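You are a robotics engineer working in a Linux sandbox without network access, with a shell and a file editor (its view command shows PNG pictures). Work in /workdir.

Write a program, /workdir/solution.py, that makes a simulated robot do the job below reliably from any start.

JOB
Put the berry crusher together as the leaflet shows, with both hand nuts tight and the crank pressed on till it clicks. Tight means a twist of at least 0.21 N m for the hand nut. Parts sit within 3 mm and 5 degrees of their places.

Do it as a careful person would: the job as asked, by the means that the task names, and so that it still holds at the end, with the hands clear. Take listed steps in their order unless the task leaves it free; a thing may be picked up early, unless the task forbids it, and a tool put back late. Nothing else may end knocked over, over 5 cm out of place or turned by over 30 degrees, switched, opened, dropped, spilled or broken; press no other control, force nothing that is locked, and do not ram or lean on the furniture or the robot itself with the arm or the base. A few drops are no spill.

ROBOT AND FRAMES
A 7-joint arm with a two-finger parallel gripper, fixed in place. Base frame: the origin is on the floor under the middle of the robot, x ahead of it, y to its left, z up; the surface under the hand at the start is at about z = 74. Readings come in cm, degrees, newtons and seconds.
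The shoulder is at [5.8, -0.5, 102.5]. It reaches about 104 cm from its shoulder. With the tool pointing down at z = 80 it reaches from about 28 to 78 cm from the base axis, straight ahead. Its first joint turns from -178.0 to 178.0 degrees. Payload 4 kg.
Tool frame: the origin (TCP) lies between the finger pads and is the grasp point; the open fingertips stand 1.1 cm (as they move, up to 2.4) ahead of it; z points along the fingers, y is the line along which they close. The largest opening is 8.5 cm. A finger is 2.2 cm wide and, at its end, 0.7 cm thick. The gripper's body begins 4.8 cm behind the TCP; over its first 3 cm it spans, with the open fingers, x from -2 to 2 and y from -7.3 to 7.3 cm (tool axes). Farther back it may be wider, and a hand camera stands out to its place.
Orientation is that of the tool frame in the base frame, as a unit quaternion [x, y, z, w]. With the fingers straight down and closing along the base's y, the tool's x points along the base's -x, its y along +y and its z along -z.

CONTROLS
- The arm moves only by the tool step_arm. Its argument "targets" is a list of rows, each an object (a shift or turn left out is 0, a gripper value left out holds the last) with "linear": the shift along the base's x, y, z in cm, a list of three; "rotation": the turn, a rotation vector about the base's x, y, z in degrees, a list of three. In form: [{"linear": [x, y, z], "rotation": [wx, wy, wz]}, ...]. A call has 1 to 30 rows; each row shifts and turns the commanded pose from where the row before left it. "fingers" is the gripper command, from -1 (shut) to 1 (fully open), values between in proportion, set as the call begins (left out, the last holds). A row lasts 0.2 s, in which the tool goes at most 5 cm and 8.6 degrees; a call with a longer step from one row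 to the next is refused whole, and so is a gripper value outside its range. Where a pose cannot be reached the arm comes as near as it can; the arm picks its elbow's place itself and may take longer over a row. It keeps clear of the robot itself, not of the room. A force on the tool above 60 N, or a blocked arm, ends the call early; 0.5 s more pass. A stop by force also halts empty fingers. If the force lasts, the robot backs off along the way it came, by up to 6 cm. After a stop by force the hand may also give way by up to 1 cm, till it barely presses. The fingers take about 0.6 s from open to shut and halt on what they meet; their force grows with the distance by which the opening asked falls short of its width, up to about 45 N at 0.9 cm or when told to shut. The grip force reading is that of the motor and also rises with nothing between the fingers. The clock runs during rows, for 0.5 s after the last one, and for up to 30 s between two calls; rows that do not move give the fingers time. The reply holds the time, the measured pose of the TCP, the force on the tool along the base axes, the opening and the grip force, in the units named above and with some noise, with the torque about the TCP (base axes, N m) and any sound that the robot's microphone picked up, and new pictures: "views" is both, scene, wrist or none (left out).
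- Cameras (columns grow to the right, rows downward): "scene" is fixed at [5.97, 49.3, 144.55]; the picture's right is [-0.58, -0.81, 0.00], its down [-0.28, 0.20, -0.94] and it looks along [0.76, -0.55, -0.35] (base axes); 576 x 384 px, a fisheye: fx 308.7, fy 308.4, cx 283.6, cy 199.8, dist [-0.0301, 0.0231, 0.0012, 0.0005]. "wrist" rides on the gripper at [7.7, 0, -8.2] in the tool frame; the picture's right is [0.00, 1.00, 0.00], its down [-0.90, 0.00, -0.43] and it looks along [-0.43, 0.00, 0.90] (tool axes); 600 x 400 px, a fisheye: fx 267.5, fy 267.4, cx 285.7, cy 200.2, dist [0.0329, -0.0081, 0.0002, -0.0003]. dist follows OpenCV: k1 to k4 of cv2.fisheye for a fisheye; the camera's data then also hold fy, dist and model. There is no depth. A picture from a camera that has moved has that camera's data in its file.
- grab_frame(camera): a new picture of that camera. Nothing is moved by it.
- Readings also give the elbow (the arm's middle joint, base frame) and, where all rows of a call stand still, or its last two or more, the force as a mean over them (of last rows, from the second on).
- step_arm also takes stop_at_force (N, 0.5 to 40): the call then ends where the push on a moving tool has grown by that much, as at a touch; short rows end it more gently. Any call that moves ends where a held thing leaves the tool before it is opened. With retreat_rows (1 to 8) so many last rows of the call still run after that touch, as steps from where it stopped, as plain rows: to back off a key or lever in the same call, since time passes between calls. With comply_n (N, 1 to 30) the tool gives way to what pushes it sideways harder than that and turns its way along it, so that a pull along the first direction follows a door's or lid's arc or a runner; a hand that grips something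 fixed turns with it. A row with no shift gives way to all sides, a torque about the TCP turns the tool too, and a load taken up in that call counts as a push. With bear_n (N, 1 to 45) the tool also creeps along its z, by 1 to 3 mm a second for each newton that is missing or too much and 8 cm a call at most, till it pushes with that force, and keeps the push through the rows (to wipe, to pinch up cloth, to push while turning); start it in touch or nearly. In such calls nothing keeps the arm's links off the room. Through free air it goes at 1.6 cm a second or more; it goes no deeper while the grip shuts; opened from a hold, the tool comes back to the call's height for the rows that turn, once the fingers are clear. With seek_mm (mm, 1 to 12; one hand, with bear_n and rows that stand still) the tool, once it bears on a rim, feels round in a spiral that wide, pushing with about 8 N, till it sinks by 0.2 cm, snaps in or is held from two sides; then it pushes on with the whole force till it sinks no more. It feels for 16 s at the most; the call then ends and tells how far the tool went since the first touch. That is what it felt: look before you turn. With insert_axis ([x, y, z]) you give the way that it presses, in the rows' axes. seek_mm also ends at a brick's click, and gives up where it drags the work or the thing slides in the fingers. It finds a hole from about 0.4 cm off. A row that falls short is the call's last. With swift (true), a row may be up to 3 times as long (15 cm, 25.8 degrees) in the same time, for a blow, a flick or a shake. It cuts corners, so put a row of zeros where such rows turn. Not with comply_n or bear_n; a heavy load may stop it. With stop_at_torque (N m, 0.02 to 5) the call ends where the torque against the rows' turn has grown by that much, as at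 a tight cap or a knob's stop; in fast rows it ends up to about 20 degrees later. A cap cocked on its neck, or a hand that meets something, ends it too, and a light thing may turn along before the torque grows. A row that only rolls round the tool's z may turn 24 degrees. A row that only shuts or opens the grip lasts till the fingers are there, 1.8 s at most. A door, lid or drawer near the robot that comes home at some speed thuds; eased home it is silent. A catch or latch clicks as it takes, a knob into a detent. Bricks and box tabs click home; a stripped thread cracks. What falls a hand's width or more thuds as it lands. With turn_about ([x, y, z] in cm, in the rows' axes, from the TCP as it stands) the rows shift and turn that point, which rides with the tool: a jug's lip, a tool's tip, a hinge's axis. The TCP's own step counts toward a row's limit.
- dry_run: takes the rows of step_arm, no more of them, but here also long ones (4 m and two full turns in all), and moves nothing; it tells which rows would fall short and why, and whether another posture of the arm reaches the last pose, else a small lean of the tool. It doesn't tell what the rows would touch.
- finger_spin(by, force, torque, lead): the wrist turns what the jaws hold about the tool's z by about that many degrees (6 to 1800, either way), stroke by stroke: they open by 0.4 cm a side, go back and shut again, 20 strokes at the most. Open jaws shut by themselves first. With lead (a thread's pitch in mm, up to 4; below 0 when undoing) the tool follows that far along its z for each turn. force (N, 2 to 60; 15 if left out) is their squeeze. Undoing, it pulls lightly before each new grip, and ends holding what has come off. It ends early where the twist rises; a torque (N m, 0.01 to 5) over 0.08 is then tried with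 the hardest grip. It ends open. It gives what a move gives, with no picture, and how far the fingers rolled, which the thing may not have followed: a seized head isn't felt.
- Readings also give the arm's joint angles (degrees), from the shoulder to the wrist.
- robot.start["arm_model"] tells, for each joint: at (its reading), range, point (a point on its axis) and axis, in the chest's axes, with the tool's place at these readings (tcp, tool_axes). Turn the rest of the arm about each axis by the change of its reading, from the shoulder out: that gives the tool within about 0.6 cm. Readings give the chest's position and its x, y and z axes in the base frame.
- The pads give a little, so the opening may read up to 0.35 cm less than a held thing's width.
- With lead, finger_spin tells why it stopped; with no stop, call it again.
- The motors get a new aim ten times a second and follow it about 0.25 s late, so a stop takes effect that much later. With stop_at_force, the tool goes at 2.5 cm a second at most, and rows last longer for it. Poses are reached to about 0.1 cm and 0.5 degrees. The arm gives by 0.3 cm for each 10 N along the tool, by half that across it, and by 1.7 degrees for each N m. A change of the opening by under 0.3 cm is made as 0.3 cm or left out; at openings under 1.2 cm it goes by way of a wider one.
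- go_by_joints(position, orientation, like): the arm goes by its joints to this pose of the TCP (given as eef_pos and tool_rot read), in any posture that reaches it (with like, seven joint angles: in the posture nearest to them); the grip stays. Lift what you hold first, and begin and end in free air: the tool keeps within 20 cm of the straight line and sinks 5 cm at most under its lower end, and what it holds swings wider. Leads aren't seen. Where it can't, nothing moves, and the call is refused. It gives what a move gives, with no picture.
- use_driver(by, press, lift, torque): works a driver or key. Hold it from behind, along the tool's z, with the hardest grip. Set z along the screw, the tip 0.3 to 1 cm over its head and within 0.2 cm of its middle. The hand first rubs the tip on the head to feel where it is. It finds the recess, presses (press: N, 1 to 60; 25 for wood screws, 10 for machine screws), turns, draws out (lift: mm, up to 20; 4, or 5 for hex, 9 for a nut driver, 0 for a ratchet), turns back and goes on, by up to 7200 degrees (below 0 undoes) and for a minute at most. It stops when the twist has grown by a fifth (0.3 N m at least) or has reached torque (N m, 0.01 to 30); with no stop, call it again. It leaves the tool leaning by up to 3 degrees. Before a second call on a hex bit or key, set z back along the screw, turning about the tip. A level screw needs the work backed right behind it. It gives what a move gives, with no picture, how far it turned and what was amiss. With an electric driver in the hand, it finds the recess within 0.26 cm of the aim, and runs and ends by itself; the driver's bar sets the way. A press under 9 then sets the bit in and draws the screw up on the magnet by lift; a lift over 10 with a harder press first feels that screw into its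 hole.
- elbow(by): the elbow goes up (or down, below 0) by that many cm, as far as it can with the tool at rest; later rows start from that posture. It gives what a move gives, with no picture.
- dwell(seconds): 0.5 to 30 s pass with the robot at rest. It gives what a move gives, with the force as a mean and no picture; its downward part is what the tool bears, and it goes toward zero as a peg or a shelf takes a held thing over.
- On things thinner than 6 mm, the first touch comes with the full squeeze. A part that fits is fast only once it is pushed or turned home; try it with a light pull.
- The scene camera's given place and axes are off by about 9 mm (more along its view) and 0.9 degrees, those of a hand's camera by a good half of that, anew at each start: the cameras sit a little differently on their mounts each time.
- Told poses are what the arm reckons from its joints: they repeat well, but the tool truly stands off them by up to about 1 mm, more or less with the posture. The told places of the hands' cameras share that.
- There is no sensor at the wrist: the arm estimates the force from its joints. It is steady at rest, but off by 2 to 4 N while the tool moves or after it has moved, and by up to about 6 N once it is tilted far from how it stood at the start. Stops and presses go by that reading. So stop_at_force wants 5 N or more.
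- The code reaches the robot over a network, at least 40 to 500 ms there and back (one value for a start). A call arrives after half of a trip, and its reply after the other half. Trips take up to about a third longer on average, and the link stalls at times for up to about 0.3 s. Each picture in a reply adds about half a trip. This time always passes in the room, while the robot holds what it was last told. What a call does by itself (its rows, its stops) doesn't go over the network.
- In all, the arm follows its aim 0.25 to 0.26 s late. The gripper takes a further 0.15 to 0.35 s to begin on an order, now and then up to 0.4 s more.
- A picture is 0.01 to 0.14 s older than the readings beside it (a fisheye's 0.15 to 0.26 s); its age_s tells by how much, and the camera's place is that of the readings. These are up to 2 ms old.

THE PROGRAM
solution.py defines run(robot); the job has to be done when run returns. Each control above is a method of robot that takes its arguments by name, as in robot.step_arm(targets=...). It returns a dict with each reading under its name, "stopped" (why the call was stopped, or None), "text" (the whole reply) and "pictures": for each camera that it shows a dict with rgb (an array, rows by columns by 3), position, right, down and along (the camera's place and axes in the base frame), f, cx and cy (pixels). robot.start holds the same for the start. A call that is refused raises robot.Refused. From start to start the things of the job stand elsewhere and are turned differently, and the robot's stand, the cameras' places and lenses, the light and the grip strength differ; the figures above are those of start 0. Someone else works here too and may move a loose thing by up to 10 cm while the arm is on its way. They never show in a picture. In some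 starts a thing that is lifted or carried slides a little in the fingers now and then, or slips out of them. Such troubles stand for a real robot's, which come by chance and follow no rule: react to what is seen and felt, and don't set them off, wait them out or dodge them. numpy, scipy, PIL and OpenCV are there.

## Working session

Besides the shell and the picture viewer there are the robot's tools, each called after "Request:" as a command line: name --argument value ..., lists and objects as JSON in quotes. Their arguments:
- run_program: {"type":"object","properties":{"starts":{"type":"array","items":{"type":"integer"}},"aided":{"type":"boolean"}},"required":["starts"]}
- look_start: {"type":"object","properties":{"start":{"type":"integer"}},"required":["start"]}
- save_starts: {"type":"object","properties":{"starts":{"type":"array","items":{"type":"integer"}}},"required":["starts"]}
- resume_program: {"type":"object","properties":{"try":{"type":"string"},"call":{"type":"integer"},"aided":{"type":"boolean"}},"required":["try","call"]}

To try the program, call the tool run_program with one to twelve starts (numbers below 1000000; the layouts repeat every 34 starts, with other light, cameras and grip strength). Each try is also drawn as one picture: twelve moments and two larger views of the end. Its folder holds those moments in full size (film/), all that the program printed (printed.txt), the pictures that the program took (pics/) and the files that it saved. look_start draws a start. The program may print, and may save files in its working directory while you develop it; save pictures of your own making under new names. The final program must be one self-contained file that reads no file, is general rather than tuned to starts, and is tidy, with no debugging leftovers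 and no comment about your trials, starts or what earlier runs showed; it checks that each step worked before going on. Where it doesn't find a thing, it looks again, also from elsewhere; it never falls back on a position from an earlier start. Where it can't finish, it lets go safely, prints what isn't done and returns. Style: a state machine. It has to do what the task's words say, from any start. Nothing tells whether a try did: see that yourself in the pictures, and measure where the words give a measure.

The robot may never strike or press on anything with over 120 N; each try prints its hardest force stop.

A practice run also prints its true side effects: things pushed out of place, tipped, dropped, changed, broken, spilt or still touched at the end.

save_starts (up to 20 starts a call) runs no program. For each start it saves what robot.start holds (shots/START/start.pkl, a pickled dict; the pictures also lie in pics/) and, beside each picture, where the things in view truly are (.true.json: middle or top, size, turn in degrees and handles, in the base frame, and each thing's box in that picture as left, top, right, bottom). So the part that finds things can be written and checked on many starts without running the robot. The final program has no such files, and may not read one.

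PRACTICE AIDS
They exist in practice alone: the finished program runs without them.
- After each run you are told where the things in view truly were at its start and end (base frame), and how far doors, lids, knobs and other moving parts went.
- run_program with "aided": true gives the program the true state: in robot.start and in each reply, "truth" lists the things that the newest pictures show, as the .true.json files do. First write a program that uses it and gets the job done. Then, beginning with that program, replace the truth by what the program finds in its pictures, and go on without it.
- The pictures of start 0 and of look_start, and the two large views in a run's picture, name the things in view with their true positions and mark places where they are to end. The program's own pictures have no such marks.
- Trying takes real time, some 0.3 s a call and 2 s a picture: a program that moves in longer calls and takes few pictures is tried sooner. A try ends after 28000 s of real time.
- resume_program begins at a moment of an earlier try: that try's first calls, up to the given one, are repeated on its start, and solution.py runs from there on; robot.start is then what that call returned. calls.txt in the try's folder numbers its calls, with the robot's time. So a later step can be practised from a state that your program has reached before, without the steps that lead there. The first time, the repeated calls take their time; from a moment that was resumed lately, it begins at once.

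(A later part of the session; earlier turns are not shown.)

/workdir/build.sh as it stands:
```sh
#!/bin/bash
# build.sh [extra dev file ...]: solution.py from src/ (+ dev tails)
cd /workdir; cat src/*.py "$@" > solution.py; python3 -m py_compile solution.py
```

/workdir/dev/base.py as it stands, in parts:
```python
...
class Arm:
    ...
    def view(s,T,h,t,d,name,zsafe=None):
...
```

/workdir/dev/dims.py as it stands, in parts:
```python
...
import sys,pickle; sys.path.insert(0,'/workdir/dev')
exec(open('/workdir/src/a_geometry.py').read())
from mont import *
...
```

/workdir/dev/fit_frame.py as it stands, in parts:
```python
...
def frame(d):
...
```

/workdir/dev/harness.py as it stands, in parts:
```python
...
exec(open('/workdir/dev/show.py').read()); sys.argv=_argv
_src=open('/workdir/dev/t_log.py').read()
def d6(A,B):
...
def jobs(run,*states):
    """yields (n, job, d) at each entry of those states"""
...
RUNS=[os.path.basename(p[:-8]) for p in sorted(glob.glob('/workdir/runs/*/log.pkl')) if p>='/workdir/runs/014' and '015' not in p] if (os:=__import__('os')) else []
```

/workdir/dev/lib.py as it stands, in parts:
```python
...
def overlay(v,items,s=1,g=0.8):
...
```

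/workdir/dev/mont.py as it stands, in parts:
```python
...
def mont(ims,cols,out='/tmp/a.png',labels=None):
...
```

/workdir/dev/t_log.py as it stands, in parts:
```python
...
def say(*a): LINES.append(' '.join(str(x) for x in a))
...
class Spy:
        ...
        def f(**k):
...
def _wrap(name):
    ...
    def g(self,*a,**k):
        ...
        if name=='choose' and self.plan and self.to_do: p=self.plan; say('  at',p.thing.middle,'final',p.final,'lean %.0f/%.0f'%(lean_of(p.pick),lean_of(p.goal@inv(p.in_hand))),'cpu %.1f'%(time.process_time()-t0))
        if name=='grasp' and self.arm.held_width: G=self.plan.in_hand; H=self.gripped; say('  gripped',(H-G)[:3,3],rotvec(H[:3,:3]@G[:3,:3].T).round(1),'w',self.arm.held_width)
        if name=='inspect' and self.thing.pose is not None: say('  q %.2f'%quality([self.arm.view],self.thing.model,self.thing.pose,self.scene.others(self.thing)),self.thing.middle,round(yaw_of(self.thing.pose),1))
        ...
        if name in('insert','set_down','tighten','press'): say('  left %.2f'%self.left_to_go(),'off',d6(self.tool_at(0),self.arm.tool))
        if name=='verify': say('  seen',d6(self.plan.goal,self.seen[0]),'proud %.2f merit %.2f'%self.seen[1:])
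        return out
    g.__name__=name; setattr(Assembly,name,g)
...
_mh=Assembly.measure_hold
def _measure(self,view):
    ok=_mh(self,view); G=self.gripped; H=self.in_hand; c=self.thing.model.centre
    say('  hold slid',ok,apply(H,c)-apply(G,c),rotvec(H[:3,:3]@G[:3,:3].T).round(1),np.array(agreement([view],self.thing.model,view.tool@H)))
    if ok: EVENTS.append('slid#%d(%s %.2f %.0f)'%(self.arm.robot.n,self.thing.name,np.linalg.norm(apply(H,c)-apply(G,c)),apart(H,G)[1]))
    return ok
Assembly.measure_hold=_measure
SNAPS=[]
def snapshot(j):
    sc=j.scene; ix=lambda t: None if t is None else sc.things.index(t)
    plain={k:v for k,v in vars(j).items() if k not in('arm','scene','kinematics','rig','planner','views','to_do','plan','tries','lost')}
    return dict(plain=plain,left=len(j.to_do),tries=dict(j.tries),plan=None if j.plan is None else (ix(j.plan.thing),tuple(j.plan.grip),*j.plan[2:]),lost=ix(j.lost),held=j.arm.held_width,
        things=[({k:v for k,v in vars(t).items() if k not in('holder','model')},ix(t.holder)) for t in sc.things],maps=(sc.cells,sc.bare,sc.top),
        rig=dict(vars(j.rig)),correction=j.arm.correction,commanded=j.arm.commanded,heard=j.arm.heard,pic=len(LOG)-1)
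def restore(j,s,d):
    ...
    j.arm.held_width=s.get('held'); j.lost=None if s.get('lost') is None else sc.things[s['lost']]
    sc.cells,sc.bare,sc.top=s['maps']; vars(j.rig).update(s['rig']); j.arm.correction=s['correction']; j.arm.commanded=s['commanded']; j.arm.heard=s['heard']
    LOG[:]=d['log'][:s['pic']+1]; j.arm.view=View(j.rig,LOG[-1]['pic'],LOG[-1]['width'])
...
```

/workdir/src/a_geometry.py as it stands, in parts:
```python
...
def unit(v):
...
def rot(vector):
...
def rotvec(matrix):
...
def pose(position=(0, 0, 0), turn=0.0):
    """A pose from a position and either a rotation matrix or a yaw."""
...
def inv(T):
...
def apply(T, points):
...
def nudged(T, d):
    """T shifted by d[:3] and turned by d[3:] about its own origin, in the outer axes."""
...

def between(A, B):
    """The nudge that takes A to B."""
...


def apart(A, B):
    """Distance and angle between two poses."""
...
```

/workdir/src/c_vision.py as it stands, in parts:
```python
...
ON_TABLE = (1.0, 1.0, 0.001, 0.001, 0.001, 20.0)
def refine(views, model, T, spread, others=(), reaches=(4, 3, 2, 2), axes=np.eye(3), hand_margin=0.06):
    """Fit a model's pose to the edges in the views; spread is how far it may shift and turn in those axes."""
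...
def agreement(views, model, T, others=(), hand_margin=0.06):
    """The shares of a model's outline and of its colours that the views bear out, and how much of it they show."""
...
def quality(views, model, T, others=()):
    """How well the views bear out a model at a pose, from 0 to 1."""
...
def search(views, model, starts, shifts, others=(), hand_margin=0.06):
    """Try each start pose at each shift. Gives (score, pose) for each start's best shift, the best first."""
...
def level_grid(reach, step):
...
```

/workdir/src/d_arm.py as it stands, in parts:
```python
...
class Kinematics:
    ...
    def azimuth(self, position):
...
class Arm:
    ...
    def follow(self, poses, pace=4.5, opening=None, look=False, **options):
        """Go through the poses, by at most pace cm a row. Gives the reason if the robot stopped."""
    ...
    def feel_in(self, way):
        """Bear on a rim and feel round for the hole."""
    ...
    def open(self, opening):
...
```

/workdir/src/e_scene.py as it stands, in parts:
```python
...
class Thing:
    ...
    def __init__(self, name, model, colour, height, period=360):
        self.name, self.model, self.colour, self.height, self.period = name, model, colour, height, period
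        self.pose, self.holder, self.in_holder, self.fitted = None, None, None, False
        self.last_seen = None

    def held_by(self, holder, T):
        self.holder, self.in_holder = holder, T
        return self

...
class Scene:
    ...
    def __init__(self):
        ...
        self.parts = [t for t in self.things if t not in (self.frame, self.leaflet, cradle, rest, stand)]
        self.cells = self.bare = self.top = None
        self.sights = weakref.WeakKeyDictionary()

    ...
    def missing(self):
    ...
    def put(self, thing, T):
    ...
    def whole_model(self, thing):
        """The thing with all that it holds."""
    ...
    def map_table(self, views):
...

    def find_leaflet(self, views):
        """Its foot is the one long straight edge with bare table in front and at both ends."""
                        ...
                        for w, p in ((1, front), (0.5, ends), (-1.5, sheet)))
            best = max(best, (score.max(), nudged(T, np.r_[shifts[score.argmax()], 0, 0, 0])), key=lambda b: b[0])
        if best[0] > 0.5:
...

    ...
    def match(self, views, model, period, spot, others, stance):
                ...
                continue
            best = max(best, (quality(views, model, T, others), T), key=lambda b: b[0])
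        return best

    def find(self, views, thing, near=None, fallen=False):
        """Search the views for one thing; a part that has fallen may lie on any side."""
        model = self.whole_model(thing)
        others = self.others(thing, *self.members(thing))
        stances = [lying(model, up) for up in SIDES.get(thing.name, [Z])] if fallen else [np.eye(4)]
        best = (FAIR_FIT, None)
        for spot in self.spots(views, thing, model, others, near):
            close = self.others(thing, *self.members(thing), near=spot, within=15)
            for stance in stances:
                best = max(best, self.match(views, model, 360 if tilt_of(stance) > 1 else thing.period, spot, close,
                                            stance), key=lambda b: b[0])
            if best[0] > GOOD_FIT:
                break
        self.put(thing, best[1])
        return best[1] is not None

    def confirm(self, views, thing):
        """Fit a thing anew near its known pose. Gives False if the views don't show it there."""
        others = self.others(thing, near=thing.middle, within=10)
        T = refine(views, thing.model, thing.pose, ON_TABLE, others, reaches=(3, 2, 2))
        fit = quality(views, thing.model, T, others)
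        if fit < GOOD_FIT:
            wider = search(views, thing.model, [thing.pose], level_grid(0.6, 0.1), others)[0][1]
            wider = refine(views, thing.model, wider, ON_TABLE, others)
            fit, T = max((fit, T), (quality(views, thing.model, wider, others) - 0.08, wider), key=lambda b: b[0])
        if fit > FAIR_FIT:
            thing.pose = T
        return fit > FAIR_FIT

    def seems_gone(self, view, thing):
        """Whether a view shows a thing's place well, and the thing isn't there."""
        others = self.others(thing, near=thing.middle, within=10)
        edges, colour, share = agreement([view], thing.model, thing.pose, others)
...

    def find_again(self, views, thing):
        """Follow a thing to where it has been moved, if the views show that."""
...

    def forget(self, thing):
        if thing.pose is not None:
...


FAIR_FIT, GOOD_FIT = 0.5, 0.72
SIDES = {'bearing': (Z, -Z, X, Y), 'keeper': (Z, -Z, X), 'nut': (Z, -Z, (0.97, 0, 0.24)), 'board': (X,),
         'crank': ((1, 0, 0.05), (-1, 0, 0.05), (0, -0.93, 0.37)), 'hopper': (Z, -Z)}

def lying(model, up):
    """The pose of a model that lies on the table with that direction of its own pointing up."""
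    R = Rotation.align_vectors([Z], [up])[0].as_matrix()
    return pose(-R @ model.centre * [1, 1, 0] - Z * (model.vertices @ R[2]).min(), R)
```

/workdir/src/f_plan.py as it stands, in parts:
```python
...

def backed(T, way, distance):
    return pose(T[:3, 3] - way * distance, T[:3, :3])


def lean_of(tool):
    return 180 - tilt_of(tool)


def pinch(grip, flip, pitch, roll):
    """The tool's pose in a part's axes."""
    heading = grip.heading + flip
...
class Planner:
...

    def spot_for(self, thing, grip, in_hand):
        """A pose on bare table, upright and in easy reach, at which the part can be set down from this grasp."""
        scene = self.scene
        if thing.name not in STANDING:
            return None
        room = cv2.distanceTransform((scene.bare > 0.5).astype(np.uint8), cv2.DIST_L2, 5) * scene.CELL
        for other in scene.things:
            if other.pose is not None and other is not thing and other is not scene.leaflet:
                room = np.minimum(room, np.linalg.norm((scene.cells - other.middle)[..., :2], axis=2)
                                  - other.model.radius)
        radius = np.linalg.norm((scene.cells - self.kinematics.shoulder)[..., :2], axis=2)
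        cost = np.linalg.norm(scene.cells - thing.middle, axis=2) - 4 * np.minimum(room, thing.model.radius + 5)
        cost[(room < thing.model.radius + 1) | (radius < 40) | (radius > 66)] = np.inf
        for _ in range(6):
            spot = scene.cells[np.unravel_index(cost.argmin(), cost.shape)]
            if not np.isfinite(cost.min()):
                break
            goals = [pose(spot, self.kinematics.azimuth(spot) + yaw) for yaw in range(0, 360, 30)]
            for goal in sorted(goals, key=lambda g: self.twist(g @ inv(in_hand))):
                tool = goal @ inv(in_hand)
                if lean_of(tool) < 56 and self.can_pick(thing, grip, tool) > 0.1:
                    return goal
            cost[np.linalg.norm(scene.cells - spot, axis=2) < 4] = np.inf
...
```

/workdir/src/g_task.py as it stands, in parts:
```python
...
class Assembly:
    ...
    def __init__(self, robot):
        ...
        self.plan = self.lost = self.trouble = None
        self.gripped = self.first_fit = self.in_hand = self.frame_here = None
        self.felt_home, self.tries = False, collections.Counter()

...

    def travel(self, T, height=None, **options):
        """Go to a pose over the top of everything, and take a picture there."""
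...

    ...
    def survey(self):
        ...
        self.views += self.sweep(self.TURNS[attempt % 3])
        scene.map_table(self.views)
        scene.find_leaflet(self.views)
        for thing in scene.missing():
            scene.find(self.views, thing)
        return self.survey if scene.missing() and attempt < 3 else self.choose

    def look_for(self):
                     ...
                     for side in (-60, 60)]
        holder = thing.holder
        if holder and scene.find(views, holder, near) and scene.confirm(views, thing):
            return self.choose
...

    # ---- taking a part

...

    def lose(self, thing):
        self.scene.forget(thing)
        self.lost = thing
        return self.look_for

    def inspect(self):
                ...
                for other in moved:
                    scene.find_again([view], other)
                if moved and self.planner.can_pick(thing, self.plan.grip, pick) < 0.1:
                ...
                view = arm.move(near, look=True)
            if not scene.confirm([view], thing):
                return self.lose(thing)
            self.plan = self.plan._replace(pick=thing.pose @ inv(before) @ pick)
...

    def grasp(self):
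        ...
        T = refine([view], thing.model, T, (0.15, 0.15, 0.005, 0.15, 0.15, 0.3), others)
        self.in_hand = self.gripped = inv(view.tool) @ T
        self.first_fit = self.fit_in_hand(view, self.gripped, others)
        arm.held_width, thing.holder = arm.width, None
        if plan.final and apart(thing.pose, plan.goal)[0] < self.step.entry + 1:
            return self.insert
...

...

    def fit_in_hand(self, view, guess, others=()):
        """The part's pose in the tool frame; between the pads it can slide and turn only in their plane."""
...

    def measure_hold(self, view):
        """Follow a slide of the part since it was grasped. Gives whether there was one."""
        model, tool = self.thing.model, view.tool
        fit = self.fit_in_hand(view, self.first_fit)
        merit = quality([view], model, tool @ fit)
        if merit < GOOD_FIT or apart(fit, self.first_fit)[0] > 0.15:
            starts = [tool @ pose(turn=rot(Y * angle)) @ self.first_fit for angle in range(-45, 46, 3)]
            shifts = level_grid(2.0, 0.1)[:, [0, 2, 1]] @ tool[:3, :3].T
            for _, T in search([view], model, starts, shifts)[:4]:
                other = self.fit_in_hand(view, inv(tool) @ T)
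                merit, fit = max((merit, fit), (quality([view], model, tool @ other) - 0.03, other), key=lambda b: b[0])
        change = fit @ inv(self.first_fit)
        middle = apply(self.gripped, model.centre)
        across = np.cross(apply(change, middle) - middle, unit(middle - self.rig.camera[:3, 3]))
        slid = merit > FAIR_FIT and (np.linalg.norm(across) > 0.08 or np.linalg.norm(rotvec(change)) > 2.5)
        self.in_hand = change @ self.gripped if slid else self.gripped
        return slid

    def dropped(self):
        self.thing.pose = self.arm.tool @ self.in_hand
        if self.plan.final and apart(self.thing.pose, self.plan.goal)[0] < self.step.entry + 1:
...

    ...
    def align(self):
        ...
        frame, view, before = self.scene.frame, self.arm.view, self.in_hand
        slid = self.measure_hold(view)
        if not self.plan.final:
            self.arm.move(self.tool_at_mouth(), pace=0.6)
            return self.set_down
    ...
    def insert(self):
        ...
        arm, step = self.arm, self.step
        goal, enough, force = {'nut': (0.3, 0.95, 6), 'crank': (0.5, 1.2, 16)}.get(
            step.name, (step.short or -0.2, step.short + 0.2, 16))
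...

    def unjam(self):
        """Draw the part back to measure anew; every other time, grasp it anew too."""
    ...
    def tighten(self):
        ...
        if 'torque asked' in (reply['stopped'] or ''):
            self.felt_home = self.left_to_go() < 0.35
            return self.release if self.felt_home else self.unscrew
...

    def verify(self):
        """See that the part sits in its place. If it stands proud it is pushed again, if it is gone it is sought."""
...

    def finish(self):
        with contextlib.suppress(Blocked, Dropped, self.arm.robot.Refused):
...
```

```bash
cd /workdir && cp -r src /tmp/src_016 && python3 - <<'P'
import re
def sub(path, old, new, count=1):
    s=open(path).read()
    assert s.count(old)>=1, (path, old[:60])
    open(path,'w').write(s.replace(old,new,count))
def block(path, start, end, new):
    s=open(path).read(); i=s.index(start); j=s.index(end,i+1)
    open(path,'w').write(s[:i]+new+s[j:])

# ---- geometry helper
sub('src/a_geometry.py','''def between(A, B):''','''def backed(T, way, distance):
    return pose(T[:3, 3] - way * distance, T[:3, :3])


def best_of(options):
    """The best of some (merit, pose) pairs."""
    return max(options, key=lambda option: option[0])


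def between(A, B):''')
sub('src/f_plan.py','''def backed(T, way, distance):
    return pose(T[:3, 3] - way * distance, T[:3, :3])


''','')

# ---- scene
E='src/e_scene.py'
sub(E,'''        self.pose, self.holder, self.in_holder, self.fitted = None, None, None, False
        self.last_seen = None

    def held_by(self, holder, T):
        self.holder, self.in_holder = holder, T
''','''        self.pose, self.last_seen, self.fitted = None, None, False
        self.holder, self.home, self.in_holder = None, None, None

    def held_by(self, holder, T):
        self.holder, self.home, self.in_holder = holder, holder, T
''')
sub(E,'''            best = max(best, (score.max(), nudged(T, np.r_[shifts[score.argmax()], 0, 0, 0])), key=lambda b: b[0])''',
'''            best = best_of([best, (score.max(), nudged(T, np.r_[shifts[score.argmax()], 0, 0, 0]))])''')
sub(E,'''            best = max(best, (quality(views, model, T, others), T), key=lambda b: b[0])''','''            best = best_of([best, (quality(views, model, T, others), T)])''')
sub(E,'''    def find_leaflet(self, views):''','''    def covered(self, things, margin=0.0):
        """A map of the table: where these things stand."""
        mask, origin = np.zeros(self.bare.shape, np.uint8), apply(inv(self.frame.pose), self.cells[0, 0])
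        for thing in things:
            if thing.pose is not None:
                corners = (apply(inv(self.frame.pose) @ thing.pose, thing.model.vertices) - origin) / self.CELL
                cv2.fillConvexPoly(mask, cv2.convexHull(np.rint(corners[:, 1::-1]).astype(np.int32)), 1)
        return cv2.distanceTransform(1 - mask, cv2.DIST_L2, 5) * self.CELL <= margin

    def room(self, but):
        """A map of the table: how far each spot is from anything else, known or unknown."""
        free = self.explained & ~self.covered(t for t in self.things if t is not but)
        return cv2.distanceTransform(free.astype(np.uint8), cv2.DIST_L2, 5) * self.CELL

    def take_stock(self, views):
        """Find what is still missing, and mark where the table holds nothing else."""
        self.map_table(views)
        self.find_leaflet(views)
        for thing in self.missing():
            self.find(views, thing)
        self.explained = self.top & ((self.bare > 0.4) | self.covered(self.things, 4))

    def find_leaflet(self, views):''')
sub(E,"self.cells = self.bare = self.top = None","self.cells = self.bare = self.top = self.explained = None")
block(E,'    def find(self, views, thing','    def seems_gone','''    def find(self, views, thing, near=None, fallen=False):
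        """Search the views for one thing; a part that has fallen may lie on any side."""
        model, members = self.whole_model(thing), self.members(thing)
        spots = self.spots(views, thing, model, self.others(thing, *members), near)
        stances = [(np.eye(4), thing.period, 0.0)] * (thing.home is None)
        stances += [(lying(model, up), 360, 0.1) for up in SIDES.get(thing.name, ()) if fallen or thing.home]
        best = (FAIR_FIT, None)
        for (stance, period, doubt), spot in itertools.product(stances, spots):
            close = self.others(thing, *members, near=spot, within=15)
            fit, T = self.match(views, model, period, spot, close, stance)
            best = best_of([best, (fit - doubt, T)])
            if best[0] > GOOD_FIT:
                break
        self.put(thing, best[1])
        return best[1] is not None

    def confirm(self, views, thing, enough):
        """Fit a thing anew near its known pose. Gives False if the views don't show it there well enough."""
        others = self.others(thing, *[thing.holder] * bool(thing.holder and thing.name == 'none'), near=thing.middle, within=10)
        T = refine(views, thing.model, thing.pose, ON_TABLE, others, reaches=(3, 2, 2))
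        options = [(quality(views, thing.model, T, others), T)]
        if options[0][0] < GOOD_FIT:
            starts = [nudged(thing.pose, np.r_[np.zeros(5), yaw]) for yaw in range(-9, 10, 3)]
            for _, T in search(views, thing.model, starts, level_grid(2, 0.1), others)[:3]:
                T = refine(views, thing.model, T, ON_TABLE, others)
                options.append((quality(views, thing.model, T, others) - 0.05, T))
        fit, T = best_of(options)
        if fit > enough:
            thing.pose = T
        return fit > enough

''')
sub(E,"others = self.others(thing, *[thing.holder] * bool(thing.holder and thing.name == 'none'), near=thing.middle, within=10)","others = self.others(thing, near=thing.middle, within=10)")
block(E,'    def find_again','    def forget','''    def find_again(self, views, thing, near=None):
        """Follow a thing to where it has been moved, if the views show that."""
        known = thing.pose
        if not self.find(views, thing, near):
            self.put(thing, known)

    def find_at_home(self, views, part, near):
        """Search for a part in its holder."""
        part.holder = part.home
        self.find_again(views, part.home, near)
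        if part.pose is None or not self.confirm(views, part, (FAIR_FIT + GOOD_FIT) / 2):
            part.holder = part.pose = None
        return part.pose is not None

''')
block(E,"SIDES = {","\n\ndef lying",'''SIDES = {'bearing': (X, Y, -Z), 'keeper': (X, -Z), 'nut': (-Z, (0.97, 0, 0.24)), 'board': (X,),
         'idle roller': (Z,), 'drive roller': (Z,), 'crank': ((1, 0, 0.05), (-1, 0, 0.05), (0, -0.93, 0.37))}
''')

# ---- planner
F='src/f_plan.py'
s=open(F).read(); i=s.index('    def spot_for')
open(F,'w').write(s[:i]+'''    def spot_for(self, thing, grip, in_hand):
        """A pose on bare table, upright and in easy reach, at which the part can be set down from this grasp."""
        scene = self.scene
        if thing.name not in STANDING:
            return None
        room, half = scene.room(thing), np.ptp(thing.model.vertices[:, :2], axis=0) / 2
        radius = np.linalg.norm((scene.cells - self.kinematics.shoulder)[..., :2], axis=2)
        cost = np.linalg.norm(scene.cells - thing.middle, axis=2) - 6 * np.minimum(room, half.max() + 4)
        cost[(room < half.min() + 1.5) | (radius < 36) | (radius > 68)] = np.inf
        for _ in range(25):
            spot = scene.cells[np.unravel_index(cost.argmin(), cost.shape)]
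            if not np.isfinite(cost.min()):
                break
            goals = [pose(spot, self.kinematics.azimuth(spot) + yaw) for yaw in range(0, 360, 30)]
            for goal in sorted(goals, key=lambda g: self.twist(g @ inv(in_hand))):
                tool = goal @ inv(in_hand)
                if lean_of(tool) < 56 and scene.on_map(room, apply(goal, thing.model.vertices)).min() >= 1.5 \\
                        and self.can_pick(thing, grip, tool) > 0.4:
                    return goal
            cost[np.linalg.norm(scene.cells - spot, axis=2) < 3] = np.inf
        return None
''')

# ---- task
G='src/g_task.py'
sub(G,"self.gripped = self.first_fit = self.in_hand = self.frame_here = None","self.in_hand = self.frame_here = None")
sub(G,'''        scene.map_table(self.views)
        scene.find_leaflet(self.views)
        for thing in scene.missing():
            scene.find(self.views, thing)
''','''        scene.take_stock(self.views)
''')
block(G,"        holder = thing.holder\n        if holder and","    # ---- taking",'''        if thing.home and scene.find_at_home(views, thing, near):
            return self.choose
        return self.choose if scene.find(views, thing, near, fallen=True) else self.look_for

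''')
sub(G,"scene.find_again([view], other)","scene.find_again([view], other, other.middle)")
sub(G,'''            if not scene.confirm([view], thing):
                return self.lose(thing)''','''            if not scene.confirm([view], thing, FAIR_FIT if from_above else self.strictness(0.68)):
                return self.lose(thing)''')
sub(G,'''    def travel(self, T''','''    def strictness(self, at_first):
        """How good a fit is asked for: less, when new searches keep ending in the same doubt."""
        return max(at_first - 0.06 * max(0, self.tries[len(self.to_do), 'keeping a part in sight'] - 1), at_first - 0.2)

    def travel(self, T''')
sub(G,'''    def lose(self, thing):
''','''    def lose(self, thing):
        self.count('keeping a part in sight', 9)
''')
sub(G,'''        self.in_hand = self.gripped = inv(view.tool) @ T
        self.first_fit = self.fit_in_hand(view, self.gripped, others)
        arm.held_width, thing.holder = arm.width, None
''','''        if plan.final and agreement([view], thing.model, T, others)[0] < self.strictness(0.6):
            return self.withdraw
        self.in_hand, arm.held_width, thing.holder = inv(view.tool) @ T, arm.width, None
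''')
block(G,"    def fit_in_hand","    def dropped",'''    def measure_hold(self, view):
        """Follow a slide of the part: between the pads it most likely sinks, but may shift and turn in their plane."""
        model, held, across = self.thing.model, view.tool @ self.in_hand, view.tool[:3, 1]
        down = unit(across * across[2] - Z)
        axes = np.array([np.cross(across, down), across, down]).T

        def fit(T, spread, doubt):
            T = refine([view], model, T, spread, axes=axes)
            return agreement([view], model, T)[0] - doubt, T

        sinking, sliding = (0.01, 0.01, 0.3, 0.1, 0.1, 0.1), (0.3, 0.02, 0.3, 0.2, 5, 0.2)
        options = [(agreement([view], model, held)[0], held), fit(held, sliding, 0.18)]
        options += [fit(backed(held, down, -sunk), sinking, 0.08) for sunk in (0, 0.3, 0.6, 0.9)]
        if best_of(options)[0] < 0.62:
            starts = [view.tool @ pose(turn=rot(Y * angle)) @ self.in_hand for angle in range(-45, 46, 3)]
            shifts = level_grid(2.0, 0.1)[:, [0, 2, 1]] @ axes.T
            options += [fit(T, sliding, 0.25) for _, T in search([view], model, starts, shifts)[:4]]
        self.in_hand = inv(view.tool) @ best_of(options)[1]

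''')
sub(G,"        slid = self.measure_hold(view)\n","        self.measure_hold(view)\n        slid = apart(before, self.in_hand)\n")
sub(G,'''        if slid and not self.planner.can_fit(self.thing, self.step, self.plan.grip, self.in_hand, self.plan.goal) \\
                and self.thing.name in STANDING:
            return self.set_aside
        if (apart(before, self.in_hand) > (0.5, 4)).any():''','''        if (slid > (0.1, 2)).any() and self.thing.name in STANDING \\
                and not self.planner.can_fit(self.thing, self.step, self.plan.grip, self.in_hand, self.plan.goal):
            return self.set_aside
        if (slid > (0.5, 4)).any():''')
P
python3 -c "print(open('/workdir/src/g_task.py').read().count('first_fit'))"
```

```text
0
```

```bash
cd /workdir && cat > /tmp/ed.py <<'P'
def sub(path, old, new, count=1):
    s=open(path).read()
    assert s.count(old)>=1, (path, old[:60])
    open(path,'w').write(s.replace(old,new,count))
def block(path, start, end, new):
    s=open(path).read(); i=s.index(start); j=s.index(end,i+1)
    open(path,'w').write(s[:i]+new+s[j:])
A,B,C,D,E,F,G=['/workdir/src/'+n+'.py' for n in('a_geometry','b_models','c_vision','d_arm','e_scene','f_plan','g_task')]
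L='/workdir/dev/t_log.py'
P
cp /tmp/ed.py dev/ed.py; python3 - <<'P'
exec(open('/workdir/dev/ed.py').read())
block(G,"        goal, enough, force = {'nut'","    def unjam",'''        goal, enough, slack, force = {'nut': (0.3, 0.95, 0, 6), 'crank': (0.5, 1.2, 0, 16)}.get(
            step.name, (step.short or -0.35, step.short + 0.2, 0.4, 16))
        for attempt, pace in enumerate((0.3 if slack else 0.15, 0.12, 0.15)):
            if attempt == 2:
                arm.feel_in(self.way)
            arm.follow([backed(arm.aim, self.way, goal - self.left_to_go()) if attempt == 2 else self.tool_at(goal)],
                       pace=pace, stop_at_force=force)
            if self.left_to_go() < enough + slack * (attempt > 0):
                return {'nut': self.tighten, 'crank': self.press}.get(step.name, self.release)
        return self.unjam

''')
sub(G,"self.felt_home = self.left_to_go() < 0.35","self.felt_home = self.left_to_go() < 0.55")
block(G,"    def verify(self):","    def finish",'''    def seat_fits(self, view):
        """The part as fitted in its place, and at the likeliest spot short of it: two (quality, pose) pairs."""
        thing, fits = self.thing, []
        others = self.scene.others(thing, near=thing.middle, within=5)
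        turns = range(-36, 36, 9) if thing.name == 'nut' else [0]
        for proud in np.r_[0, np.arange(0.6, self.step.entry + 0.5, 0.3)]:
            starts = [backed(self.plan.goal @ pose(turn=turn), self.way, proud) for turn in turns]
            T = search([view], thing.model, starts, level_grid(0.1, 0.05), others)[0][1]
            T = refine([view], thing.model, T, (0.05, 0.05, 0.02, 0.5, 0.5, 2), others)
            fits.append((quality([view], thing.model, T, others), T))
        return fits[0], best_of(fits[1:])

    def verify(self):
        """See that the part sits in its place. If it stands proud it is pushed again, if it is gone it is sought."""
        thing, view = self.thing, self.arm.view
        felt_right, self.felt_home = self.felt_home or thing.name not in ('nut', 'crank'), False
        for turn in (None, -50, 50):
            if turn:
                view = self.look_over(thing.middle, self.kinematics.azimuth(thing.middle) + turn, self.TRAVEL + 3)
            seated, proud = self.seat_fits(view)
            if felt_right and (seated[0] > max(0.45, proud[0] - 0.05) or thing.name == 'crank'):
                thing.fitted = True
                self.to_do.pop(0)
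                return self.choose
        fit, thing.pose = best_of([seated, proud])
        if fit < FAIR_FIT:
            return self.lose(thing)
        self.count(f'pushing the {thing.name} home', 3)
        self.plan = self.plan._replace(pick=thing.pose @ inv(self.plan.in_hand))
        return self.inspect

''')
# dev logging
sub(L,"G=self.plan.in_hand; H=self.gripped; say('  gripped',(H-G)[:3,3],rotvec(H[:3,:3]@G[:3,:3].T).round(1),'w',self.arm.held_width)",
 "G=self.plan.in_hand; H=self.in_hand; v=self.arm.view; say('  gripped',(H-G)[:3,3],rotvec(H[:3,:3]@G[:3,:3].T).round(1),'w',self.arm.held_width,np.array(agreement([v],self.thing.model,v.tool@H,self.scene.others(self.thing))))")
sub(L,"        if name=='verify': say('  seen',d6(self.plan.goal,self.seen[0]),'proud %.2f merit %.2f'%self.seen[1:])\n","")
block(L,"def _measure(self,view):","SNAPS=[]",'''def _measure(self,view):
    G=self.in_hand; _mh(self,view); H=self.in_hand; c=self.thing.model.centre; ok=apart(G,H).max()>1e-3
    say('  hold slid',ok,view.tool[:3,:3]@(apply(H,c)-apply(G,c)),rotvec(H[:3,:3]@G[:3,:3].T).round(1),np.array(agreement([view],self.thing.model,view.tool@H)),'was %.2f'%agreement([view],self.thing.model,view.tool@G)[0])
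    if ok: EVENTS.append('slid#%d(%s %.2f %.0f)'%(self.arm.robot.n,self.thing.name,np.linalg.norm(apply(H,c)-apply(G,c)),apart(H,G)[1]))
Assembly.measure_hold=_measure
_sf=Assembly.seat_fits
def _seat(self,view):
    a,b=_sf(self,view); say('  seated %.2f'%a[0],d6(self.plan.goal,a[1]),'proud %.2f at %.1f'%(b[0],(self.plan.goal-b[1])[:3,3]@self.way))
    if a[0]<max(0.45,b[0]-0.05): EVENTS.append('doubt#%d(%s %.2f %.2f)'%(self.arm.robot.n,self.thing.name,a[0],b[0]))
    return a,b
Assembly.seat_fits=_seat
''')
sub(L,"maps=(sc.cells,sc.bare,sc.top)","maps=(sc.cells,sc.bare,sc.top,sc.explained)")
sub(L,"sc.cells,sc.bare,sc.top=s['maps'];","sc.cells,sc.bare,sc.top,sc.explained=(*s['maps'],None)[:4];")
sub(L,"if k not in('holder','model')","if k not in('holder','model','home')")
P
./build.sh dev/t_log.py; cat dev/lib.py | head -12; cat > /tmp/t1.py <<'P'
exec(open('/workdir/dev/harness.py').read())
import time
for run in RUNS:
    print(run)
    for n,job,d in jobs(run,'verify'):
        t0=time.time(); a,b=job.seat_fits(job.arm.view)
        print('  #%d %-12s seated %.2f proud %.2f at %.1f'%(n,job.thing.name,a[0],b[0],(job.plan.goal-b[1])[:3,3]@job.way),d6(job.plan.goal,a[1]),'%.1fs'%(time.time()-t0),'' if a[0]>max(.45,b[0]-.05) else 'DOUBT')
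P
python3 /tmp/t1.py
```

```text
import glob,pickle,sys,json,time
sys.path.insert(0,'/workdir/dev')
for _f in sorted(glob.glob('/workdir/src/*.py')): exec(compile(open(_f).read(),_f,'exec'))
from mont import *
np.set_printoptions(suppress=True,precision=3,linewidth=180)
def load_survey(path):
    d=pickle.load(open(path+'/survey.pkl','rb'))
    rig=Rig.__new__(Rig); rig.told=d['told']; rig.camera=d['camera'].copy(); rig.table_z=74.; rig.table_colour=None
    views=[(n,View(rig,p,w)) for n,p,w,r in d['log']]
    return d,rig,views
def overlay(v,items,s=1,g=0.8):
    im=(255*(v.rgb/255.)**g).astype(np.uint8)
014_start2
  #26 bearing      seated 0.85 proud 0.75 at 0.6 [ 0.05  0.1  -0.  ] [ 0.   0.1 -0.1] 0.3s 
  #36 bearing      seated 0.77 proud 0.66 at 0.6 [-0.02  0.07 -0.  ] [-0.   0.1 -0. ] 0.3s 
  #46 bearing      seated 0.56 proud 0.39 at 0.6 [0.01 0.15 0.01] [-0.3  0.1 -0. ] 0.3s 
014_start9
  #25 bearing      seated 0.83 proud 0.73 at 0.6 [ 0.   -0.01 -0.  ] [0.3 0.  0. ] 0.3s 
  #35 bearing      seated 0.78 proud 0.66 at 0.6 [-0.07  0.01 -0.  ] [ 0.2  0.  -0.2] 0.3s 
  #46 bearing      seated 0.78 proud 0.61 at 0.6 [ 0.06  0.   -0.  ] [-0.  -0.   0.5] 0.4s 
  #56 bearing      seated 0.81 proud 0.64 at 0.6 [-0.05 -0.02 -0.  ] [ 0.1 -0.1 -0.3] 0.3s 
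  #67 board        seated 0.98 proud 0.91 at 0.9 [-0.08  0.   -0.01] [0.2 0.2 0.3] 0.4s 
  #78 board        seated 0.95 proud 0.90 at 0.9 [-0.01  0.01 -0.01] [ 0.2 -0.1  0.1] 0.4s 
  #89 idle roller  seated 0.76 proud 0.70 at 0.6 [-0.08 -0.17 -0.  ] [-0.1  0.  -0.1] 0.4s 
  #99 drive roller seated 0.75 proud 0.54 at 0.9 [ 0.02 -0.14 -0.  ] [0.1 0.  0.3] 0.4s 
  #109 keeper       seated 0.93 proud 0.88 at 0.6 [-0.05  0.14  0.  ] [-0.1 -0.  -0. ] 0.2s 
  #119 keeper       seated 0.92 proud 0.87 at 0.6 [-0.04  0.12  0.  ] [-0.1  0.   0. ] 0.2s 
  #137 nut          seated 0.87 proud 0.67 at 0.6 [-0.    0.02 -0.  ] [  0.1  -0.1 -19.2] 0.3s 
016_start1
  #25 bearing      seated 0.85 proud 0.78 at 0.6 [-0.04  0.05 -0.01] [ 0.3 -0.2 -0.1] 0.4s 
  #56 bearing      seated 0.82 proud 0.74 at 0.6 [-0.03 -0.   -0.01] [ 0.3 -0.1  0.3] 0.3s 
  #67 bearing      seated 0.84 proud 0.69 at 0.6 [-0.01  0.03 -0.  ] [ 0.2 -0.1 -0.5] 0.3s 
  #78 bearing      seated 0.79 proud 0.69 at 0.6 [-0.02  0.06 -0.  ] [ 0.3 -0.2 -0.2] 0.3s 
  #109 bearing      seated 0.75 proud 0.63 at 0.6 [-0.05 -0.04 -0.01] [ 0.2 -0.2 -0.3] 0.3s 
  #120 bearing      seated 0.82 proud 0.74 at 0.6 [-0.03  0.03 -0.  ] [ 0.3 -0.2 -0.4] 0.3s 
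  #131 board        seated 0.99 proud 0.92 at 0.9 [-0.05 -0.07 -0.  ] [ 0.  -0.1  0.1] 0.4s 
  #142 board        seated 0.94 proud 0.96 at 0.9 [-0.06 -0.08 -0.  ] [-0.4  0.  -0.2] 0.4s 
  #153 idle roller  seated 0.86 proud 0.64 at 0.9 [-0.13 -0.15 -0.  ] [-0.   0.  -0.1] 0.3s 
  #164 drive roller seated 0.73 proud 0.61 at 0.9 [-0.05 -0.11 -0.  ] [ 0.1  0.1 -0.6] 0.4s 
  #175 keeper       seated 0.97 proud 0.89 at 0.6 [-0.01 -0.11 -0.  ] [ 0.  -0.   0.2] 0.2s 
016_start13
  #26 bearing      seated 0.86 proud 0.61 at 0.9 [ 0.04  0.07 -0.  ] [-0.1 -0.1 -0. ] 0.3s 
  #46 bearing      seated 0.81 proud 0.63 at 0.6 [ 0.05 -0.04 -0.  ] [-0.1 -0.  -0.3] 0.3s 
  #57 bearing      seated 0.81 proud 0.71 at 0.6 [-0.01  0.08 -0.  ] [ 0.1 -0.   0.1] 0.3s 
  #80 bearing      seated 0.77 proud 0.70 at 0.6 [-0.06  0.08 -0.  ] [0.1 0.1 0.1] 0.3s 
  #118 board        seated 1.00 proud 0.87 at 0.6 [ 0.01  0.05 -0.01] [-0.1  0.1 -0.1] 0.3s 
  #131 board        seated 0.44 proud 0.48 at 0.9 [-0.01  0.16  0.  ] [-0.  -0.1  0.3] 0.3s DOUBT
016_start23
  #34 bearing      seated 0.77 proud 0.65 at 0.6 [ 0.03  0.02 -0.  ] [ 0.3 -0.  -0.1] 0.4s 
  #47 bearing      seated 0.78 proud 0.61 at 0.9 [ 0.04 -0.07 -0.  ] [-0.1 -0.1 -0.2] 0.3s 
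  #61 bearing      seated 0.66 proud 0.53 at 0.6 [-0.01  0.01 -0.  ] [-0.1 -0.   0.4] 0.3s 
  #72 bearing      seated 0.74 proud 0.80 at 0.6 [-0.03  0.02 -0.  ] [ 0.2  0.1 -0.1] 0.2s DOUBT
  #84 board        seated 0.93 proud 0.92 at 0.9 [-0.01  0.04 -0.01] [ 0.2 -0.1 -0.1] 0.4s 
016_start5
  #30 bearing      seated 0.85 proud 0.76 at 0.6 [ 0.    0.06 -0.  ] [ 0.3 -0.1 -0.4] 0.3s 
  #52 bearing      seated 0.86 proud 0.74 at 0.6 [-0.04  0.03 -0.  ] [ 0.2 -0.1 -0.3] 0.3s 
  #63 bearing      seated 0.79 proud 0.70 at 0.6 [-0.03  0.01  0.  ] [ 0.1 -0.  -0.3] 0.3s 
  #74 bearing      seated 0.89 proud 0.75 at 1.2 [-0.1  0.  -0. ] [0.1 0.  0.4] 0.3s 
  #88 board        seated 0.98 proud 0.94 at 0.9 [-0.04 -0.03 -0.  ] [ 0.1  0.1 -0.1] 0.4s 
  #100 board        seated 0.97 proud 0.96 at 0.9 [-0.06 -0.03 -0.  ] [ 0.3 -0.1 -0. ] 0.4s 
  #111 idle roller  seated 0.80 proud 0.64 at 0.6 [-0.06  0.09 -0.  ] [-0.  0. -0.] 0.4s 
  #122 drive roller seated 0.76 proud 0.61 at 0.6 [-0.04 -0.06 -0.  ] [0.1 0.  0.4] 0.4s 
  #136 keeper       seated 0.94 proud 0.85 at 0.6 [-0.01  0.03 -0.  ] [ 0.2 -0.   0.4] 0.2s 
  #147 keeper       seated 0.93 proud 0.83 at 0.6 [ 0.05 -0.16  0.  ] [ 0.2  0.  -0.2] 0.3s 
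  #165 nut          seated 0.93 proud 0.68 at 0.6 [-0.02  0.06 -0.  ] [  0.    0.1 -24.5] 0.3s 
  #183 nut          seated 0.87 proud 0.72 at 0.6 [-0.   -0.03 -0.  ] [  0.    0.  -24.6] 0.3s 
  #194 hopper       seated 0.89 proud 0.62 at 0.6 [-0.08  0.04  0.04] [-0.2 -0.1 -0.3] 0.5s 
  #207 crank        seated 0.97 proud 0.63 at 0.5 [ 0.01  0.05 -0.01] [ 0.3 -0.2  0.4] 0.2s 
```

```bash
cd /workdir && python3 - <<'P'
exec(open('/workdir/dev/ed.py').read())
sub(G,"max(0.45, proud[0] - 0.05)","max(0.55, proud[0] - 0.08)")
sub(L,"max(0.45,b[0]-0.05)","max(0.55,b[0]-0.08)")
P
cat > /tmp/t2.py <<'P'
exec(open('/workdir/dev/harness.py').read())
import time
for run in RUNS:
    print(run); out=[]
    for n,job,d in jobs(run,'align'):
        t0=time.time(); v=job.arm.view; G=job.in_hand=job.gripped; m=job.thing.model; c=m.centre
        job.measure_hold(v); H=job.in_hand
        a0=agreement([v],m,v.tool@G)[0]
        if apart(G,H).max()>1e-3: print('  #%d %-12s'%(n,job.thing.name),job.plan.final,v.tool[:3,:3]@(apply(H,c)-apply(G,c)),rotvec(H[:3,:3]@G[:3,:3].T).round(1),'%.2f -> %.2f'%(a0,agreement([v],m,v.tool@H)[0]),'%.1fs'%(time.time()-t0))
        else: out.append('%s%d:%.2f'%(job.thing.name[:3],n,a0))
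    print('   ',*out)
P
python3 /tmp/t2.py
cat > /tmp/t3.py <<'P'
exec(open('/workdir/dev/harness.py').read())
for run in RUNS:
    print(run); out=[]
    for n,job,d in jobs(run,'inspect'):
        th=job.thing; T0=th.pose; s=''
        for k in (1,2):
            try: e=d['log'][job.pic+k]
            except IndexError: break
            if e['state']!='inspect': break
            v=job.pics(k); ok=job.scene.confirm([v],th,0.3); q=quality([v],th.model,th.pose,job.scene.others(th)) if ok else 0
            s+=' %.2f(%.1f)'%(q,apart(T0,th.pose)[0])
        out.append('%s%d:%s'%(th.name[:3],n,s))
    print('   ',' | '.join(out))
P
python3 /tmp/t3.py
```

```text
014_start2
  #42 bearing      True [-0.001 -0.001  0.078] [0. 0. 0.] 0.48 -> 0.79 0.1s
  #52 bearing      True [0.264 0.013 0.285] [-0. -0.  0.] 0.42 -> 0.85 0.7s
    bea22:0.76 bea32:0.77
014_start9
  #85 idle roller  True [0.003 0.001 0.124] [ 0. -0.  0.] 0.71 -> 0.79 0.1s
  #95 drive roller True [-0.006 -0.004  0.129] [ 0. -0.  0.] 0.71 -> 0.83 0.1s
    bea21:0.80 bea31:0.74 bea42:0.86 bea52:0.85 boa63:0.93 boa74:0.99 kee105:0.87 kee115:0.82 nut125:0.92
016_start1
  #41 bearing      False [-0.004 -0.005 -0.09 ] [0. 0. 0.] 0.72 -> 0.84 0.1s
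  #87 bearing      True [-0.    -0.007 -0.398] [ 0. -0.  0.] 0.63 -> 0.90 0.1s
  #94 bearing      False [ 0.001 -0.006 -0.377] [ 0. -0.  0.] 0.59 -> 0.92 0.1s
    bea21:0.85 bea34:0.76 bea52:0.83 bea63:0.83 bea74:0.88 bea105:0.87 bea116:0.87 boa127:0.91 boa138:1.00 idl149:0.78 dri160:0.88 kee171:0.93
016_start13
  #22 bearing      True [ 0.006  0.005 -0.371] [-0.  0. -0.] 0.49 -> 0.74 0.1s
  #88 board        True [ 0.     0.001 -0.673] [-0.  0.  0.] 0.49 -> 0.72 0.1s
  #94 board        True [-0.003  0.006 -0.329] [-0. -0.  0.] 0.69 -> 0.93 0.1s
  #102 board        False [-0.    -0.003 -0.54 ] [0. 0. 0.] 0.54 -> 0.99 0.1s
  #127 board        True [-0.881 -0.857  0.009] [-0.1  0.7  0.1] 0.44 -> 1.00 0.3s
    bea42:0.79 bea53:0.88 bea64:0.94 bea76:0.85 boa114:0.96
016_start23
  #80 board        True [-0.002 -0.001  0.132] [-0. -0.  0.] 0.75 -> 0.92 0.1s
  #93 board        True [-0.011  0.001 -0.671] [-0.  0. -0.] 0.59 -> 0.98 0.1s
  #101 board        False [-0.003  0.    -0.41 ] [-0. -0.  0.] 0.58 -> 0.76 0.1s
  #120 board        True [-0.001 -0.003  0.121] [-0.  0.  0.] 0.52 -> 0.84 0.1s
  #141 board        True [-0.005 -0.001  0.092] [-0. -0.  0.] 0.63 -> 0.85 0.1s
  #147 board        True [0.007 0.543 1.188] [  0.  -27.5   0.1] 0.36 -> 0.82 0.3s
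  #148 board        True [-0.007 -0.789  0.439] [ -0.  -28.5  -0.1] 0.41 -> 0.97 0.3s
  #157 board        False [-0.817 -0.224  0.093] [ -0.  -36.6   0. ] 0.35 -> 0.97 0.3s
  #170 board        True [-0.005  0.    -0.325] [-0.  0. -0.] 0.50 -> 0.71 0.1s
  #179 board        False [0.362 0.1   0.03 ] [-0.   0.8  0. ] 0.56 -> 1.00 0.0s
    bea30:0.80 bea43:0.87 bea57:0.83 bea68:0.87 boa114:0.82 boa129:1.00
016_start5
  #81 board        True [ 0.004 -0.004  0.063] [-0. -0.  0.] 0.81 -> 0.99 0.1s
  #84 board        True [ 0.004 -0.002  0.061] [-0. -0. -0.] 0.86 -> 0.99 0.1s
  #96 board        True [ 0.002 -0.     0.189] [-0.  0.  0.] 0.88 -> 0.99 0.1s
    bea23:0.78 bea48:0.87 bea59:0.93 bea70:0.73 boa82:0.92 boa83:0.96 idl107:0.78 dri118:0.87 kee129:0.75 kee143:0.87 nut154:0.91 nut172:0.94 hop190:0.68 cra201:0.93
014_start2
    bea16: 0.75(0.1) 0.84(0.1) | bea26: 0.75(0.1) 0.86(0.1) | bea36: 0.73(0.1) 0.90(0.1) | bea46: 0.76(0.1) 0.84(0.3)
014_start9
    bea15: 0.79(0.0) 0.86(0.0) | bea25: 0.77(0.1) 0.85(0.1) | bea35: 0.76(0.0) 0.88(0.1) | bea46: 0.75(0.0) 0.85(0.1) | boa56: 0.89(0.1) 0.86(0.0) | boa67: 0.92(0.1) 0.87(0.1) | idl78: 0.83(0.0) 0.81(0.1) | dri89: 0.78(0.1) 0.81(0.1) | kee99: 0.94(0.0) 0.92(0.1) | kee109: 0.99(0.1) 0.92(0.1) | nut119: 0.89(0.0) 0.88(0.0) | nut137: 0.89(0.0) 0.87(0.0)
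016_start1
    bea14: 0.75(0.0) 0.93(0.1) | bea45: 0.75(0.1) 0.83(0.0) | bea56: 0.76(0.1) 0.88(0.1) | bea67: 0.75(0.2) 0.90(0.0) | bea98: 0.74(0.1) 0.89(0.1) | bea109: 0.71(0.0) 0.80(0.1) | boa120: 0.91(0.2) 0.86(0.1) | boa131: 0.88(0.1) 0.89(0.2) | idl142: 0.80(0.1) 0.89(0.1) | dri153: 0.81(0.0) 0.84(0.2) | kee164: 0.99(0.1) 0.99(0.0)
016_start13
    bea14: 0.78(0.1) 0.85(0.1) | bea26: 0.77(0.1) 0.87(0.1) | bea35: 0.76(0.0) 0.88(0.1) | bea46: 0.75(0.1) 0.81(0.1) | bea57: 0.93(0.2) 0.89(0.2) | bea68: 0.75(0.2) 0.89(0.2) | boa80: 0.99(0.1) 1.00(0.2) | boa106: 0.99(0.4) 0.89(0.4) | boa118: 0.91(0.9) 0.66(1.0)
016_start23
    bea14: 0.67(0.1) 0.73(0.2) | bea23: 0.67(0.1) 0.74(0.2) | bea34: 0.70(0.0) 0.83(0.0) | bea47: 0.73(0.1) 0.87(0.1) | bea61: 0.84(0.1) 0.77(0.1) | boa72: 0.89(0.1) 0.96(0.1) | boa105: 0.88(0.1) 1.00(0.1) | boa133: 0.88(0.1) 1.00(0.1) | boa161: 0.84(0.0) 0.87(0.1)
016_start5
    bea15: 0.74(0.1) 0.79(0.2) | bea30: 0.74(0.0) 0.91(0.1) | bea40: 0.75(0.1) 0.83(0.1) | bea52: 0.77(0.0) 0.75(0.1) | bea63: 0.89(0.0) 0.94(0.1) | boa74: 0.87(0.1) 0.88(0.1) | boa88: 0.86(0.2) 0.88(0.2) | idl100: 0.82(0.0) 0.82(0.1) | dri111: 0.76(0.1) 0.79(0.0) | kee122: 0.99(0.3) 0.91(0.3) | kee136: 0.95(0.1) 0.93(0.1) | nut147: 0.88(0.2) 0.84(0.2) | nut165: 0.92(0.1) 0.95(0.0) | hop183: 0.87(0.0) 0.81(0.0) | cra194: 0.96(0.1) 0.97(0.1)
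```

```bash
cd /workdir && dev/lg 016_start23 133 185; cat > /tmp/t4.py <<'P'
exec(open('/workdir/dev/harness.py').read())
ims=[];lab=[]
for n,job,d in jobs('016_start23','align'):
    if n in (141,147,148,157,170,179):
        v=job.arm.view; G=job.in_hand=job.gripped; m=job.thing.model
        job.measure_hold(v); H=job.in_hand
        ims.append(overlay(v,[(m,v.tool@H)],2)[150:800,350:850]); lab.append(str(n))
mont(ims,3,labels=lab)
P
python3 /tmp/t4.py
```

```text
> choose #133 t=400 board
 at [54.8 52.83 77.62] final True lean 6/6 cpu 0.2
 q 1.00 [54.83 52.92 77.62] 105.6
 #138 {fingers: -1.0} 1 z 80.83 F [-0.93, -1.79, 1.72] Tz -0.08 w 0.48 g 35.7 |
 gripped [0.01 0.01 0.01] [ 0. -0. 0.] w 0.48
 hold slid False [0. 0. 0.] [0. 0. 0.] [0.8 0.51 0.58]
 frame_here [ 0.02 0.03 -0.01] [-0. -0. -0.] off [-0.05 0.01 0.03] [-0.2 0.1 -0.2]
 #143 {saf: 16} 21 z 91.18 F [-1.7, -1.1, -0.5] Tz 0.02 w 0.48 g 35.6 | stopped in row 8: forceg
 #144 {saf: 16} 30 z 91.17 F [-0.9, -0.8, 0.7] Tz -0.06 w 0.48 g 36.0 | stopped in row 12: force
 #145 {bear_n: 12, seek_mm: 5, insert_axis: [0.0004254195054711079, 0.0019408208235762558, -0.9999980261144394]} 3 z 91.13 F [-2.35, -0.7, 8.05] Tz -0.13 w 0.48 g 36.3 | the tool went since the first touch: [0.37, -0.95, 0.0]
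 #146 {saf: 16} 30 z 89.13 F [0.2, -1.0, 0.9] Tz -0.08 w 0.48 g 35.8 | stopped in row 24: force
 left 3.54 off [ 0.25 0.59 -3.53] [-1.1 0.1 -1.2]
> unjam #146 t=443 board
 hold slid True [-0.13 -0.01 -0.71] [ -0. -32.7 -0.1] [0.79 0.78 0.67]
 frame_here [ 0.02 0.03 -0.01] [-0. -0. -0.] off [ 0.82 0.02 -1.08] [-0. 0.3 -0.1]
 hold slid True [-0.46 -0.01 -0.42] [ -0. -28.8 -0.1] [0.96 0.76 0.6 ]
 frame_here [0.01 0.01 0. ] [-0. -0. -0.] off [0.01 0.03 0.04] [ 0.1 0.2 -0.2]
 #150 {saf: 16} 21 z 90.30 F [-0.1, 0.0, 1.4] Tz -0.02 w 0.48 g 36.2 | stopped in row 9: forceg
 #151 {saf: 16} 30 z 90.30 F [0.0, -0.6, 1.5] Tz -0.06 w 0.48 g 35.2 | stopped in row 12: force
 #152 {bear_n: 12, seek_mm: 5, insert_axis: [0.0004254195054711079, 0.0019408208235762558, -0.9999980261144394]} 3 z 90.26 F [-1.56, -1.21, 8.52] Tz -0.15 w 0.48 g 35.8 | the tool went since the first touch: [0.48, -1.05, -0.03]
 #153 {saf: 16} 30 z 88.71 F [-0.6, -0.8, 1.4] Tz 0.12 w 0.48 g 35.9 | stopped in row 21: force
 left 3.74 off [ 2.12 0.56 -3.08] [ 0.3 0.2 -2.3]
> unjam #153 t=476 board
> set_aside #154 t=478 board
 hold slid True [-0.62 -0. -0.66] [ -0. -40.1 0.1] [1. 0.71 0.66]
> set_down #158 t=490 board
 #159 {saf: 7} 8 z 80.05 F [-3.0, -2.1, 6.2] Tz 0.16 w 0.48 g 35.7 |
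 left 0.20 off [ 0.2 -0.08 -0.08] [-0. 0.6 0.5]
> choose #161 t=496 board
 at [54.83 52.92 77.62] final True lean 6/6 cpu 0.1
 q 0.96 [54.77 52.94 77.62] 105.7
 #167 {fingers: -1.0} 1 z 80.82 F [-1.44, 0.53, 1.3] Tz -0.04 w 0.48 g 35.3 |
 gripped [-0. 0. 0.02] [-0. 0. 0.] w 0.48
 hold slid False [0. 0. 0.] [0. 0. 0.] [0.78 0.58 0.57]
 frame_here [0.02 0. 0.01] [-0. -0. -0.] off [-0.01 -0.02 -0. ] [0. 0.1 0.1]
 #172 {saf: 16} 21 z 91.18 F [-1.0, -0.1, 1.5] Tz 0.06 w 0.48 g 36.4 | stopped in row 7: forceg
 #173 {saf: 16} 30 z 91.18 F [-0.4, 0.4, 1.6] Tz 0.04 w 0.48 g 36.9 | stopped in row 12: force
 #174 {bear_n: 12, seek_mm: 5, insert_axis: [0.0004254195054711079, 0.0019408208235762558, -0.9999980261144394]} 3 z 91.09 F [-1.6, -1.3, 8.02] Tz -0.09 w 0.48 g 36.2 | the tool went since the first touch: [0.78, -0.06, -0.11]
 #175 {saf: 16} 30 z 91.07 F [-1.8, 0.6, 1.5] Tz -0.08 w 0.48 g 35.5 | stopped in row 11: force
 left 5.49 off [ 0.53 0.82 -5.47] [-0.1 0.7 -2.4]
> unjam #175 t=544 board
> set_aside #176 t=546 board
 hold slid False [0. 0. 0.] [0. 0. 0.] [0.91 0.52 0.57]
> set_down #180 t=558 board
 #181 {saf: 7} 8 z 80.82 F [-1.4, -0.6, 4.6] Tz 0.12 w 0.48 g 35.7 |
 left 0.02 off [ 0.03 -0.03 -0.02] [ 0.1 -0.5 0.2]
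> choose #183 t=564 board
 at [54.77 52.94 77.62] final False lean 6/6 cpu 0.0
> finish #183 t=564 board
```

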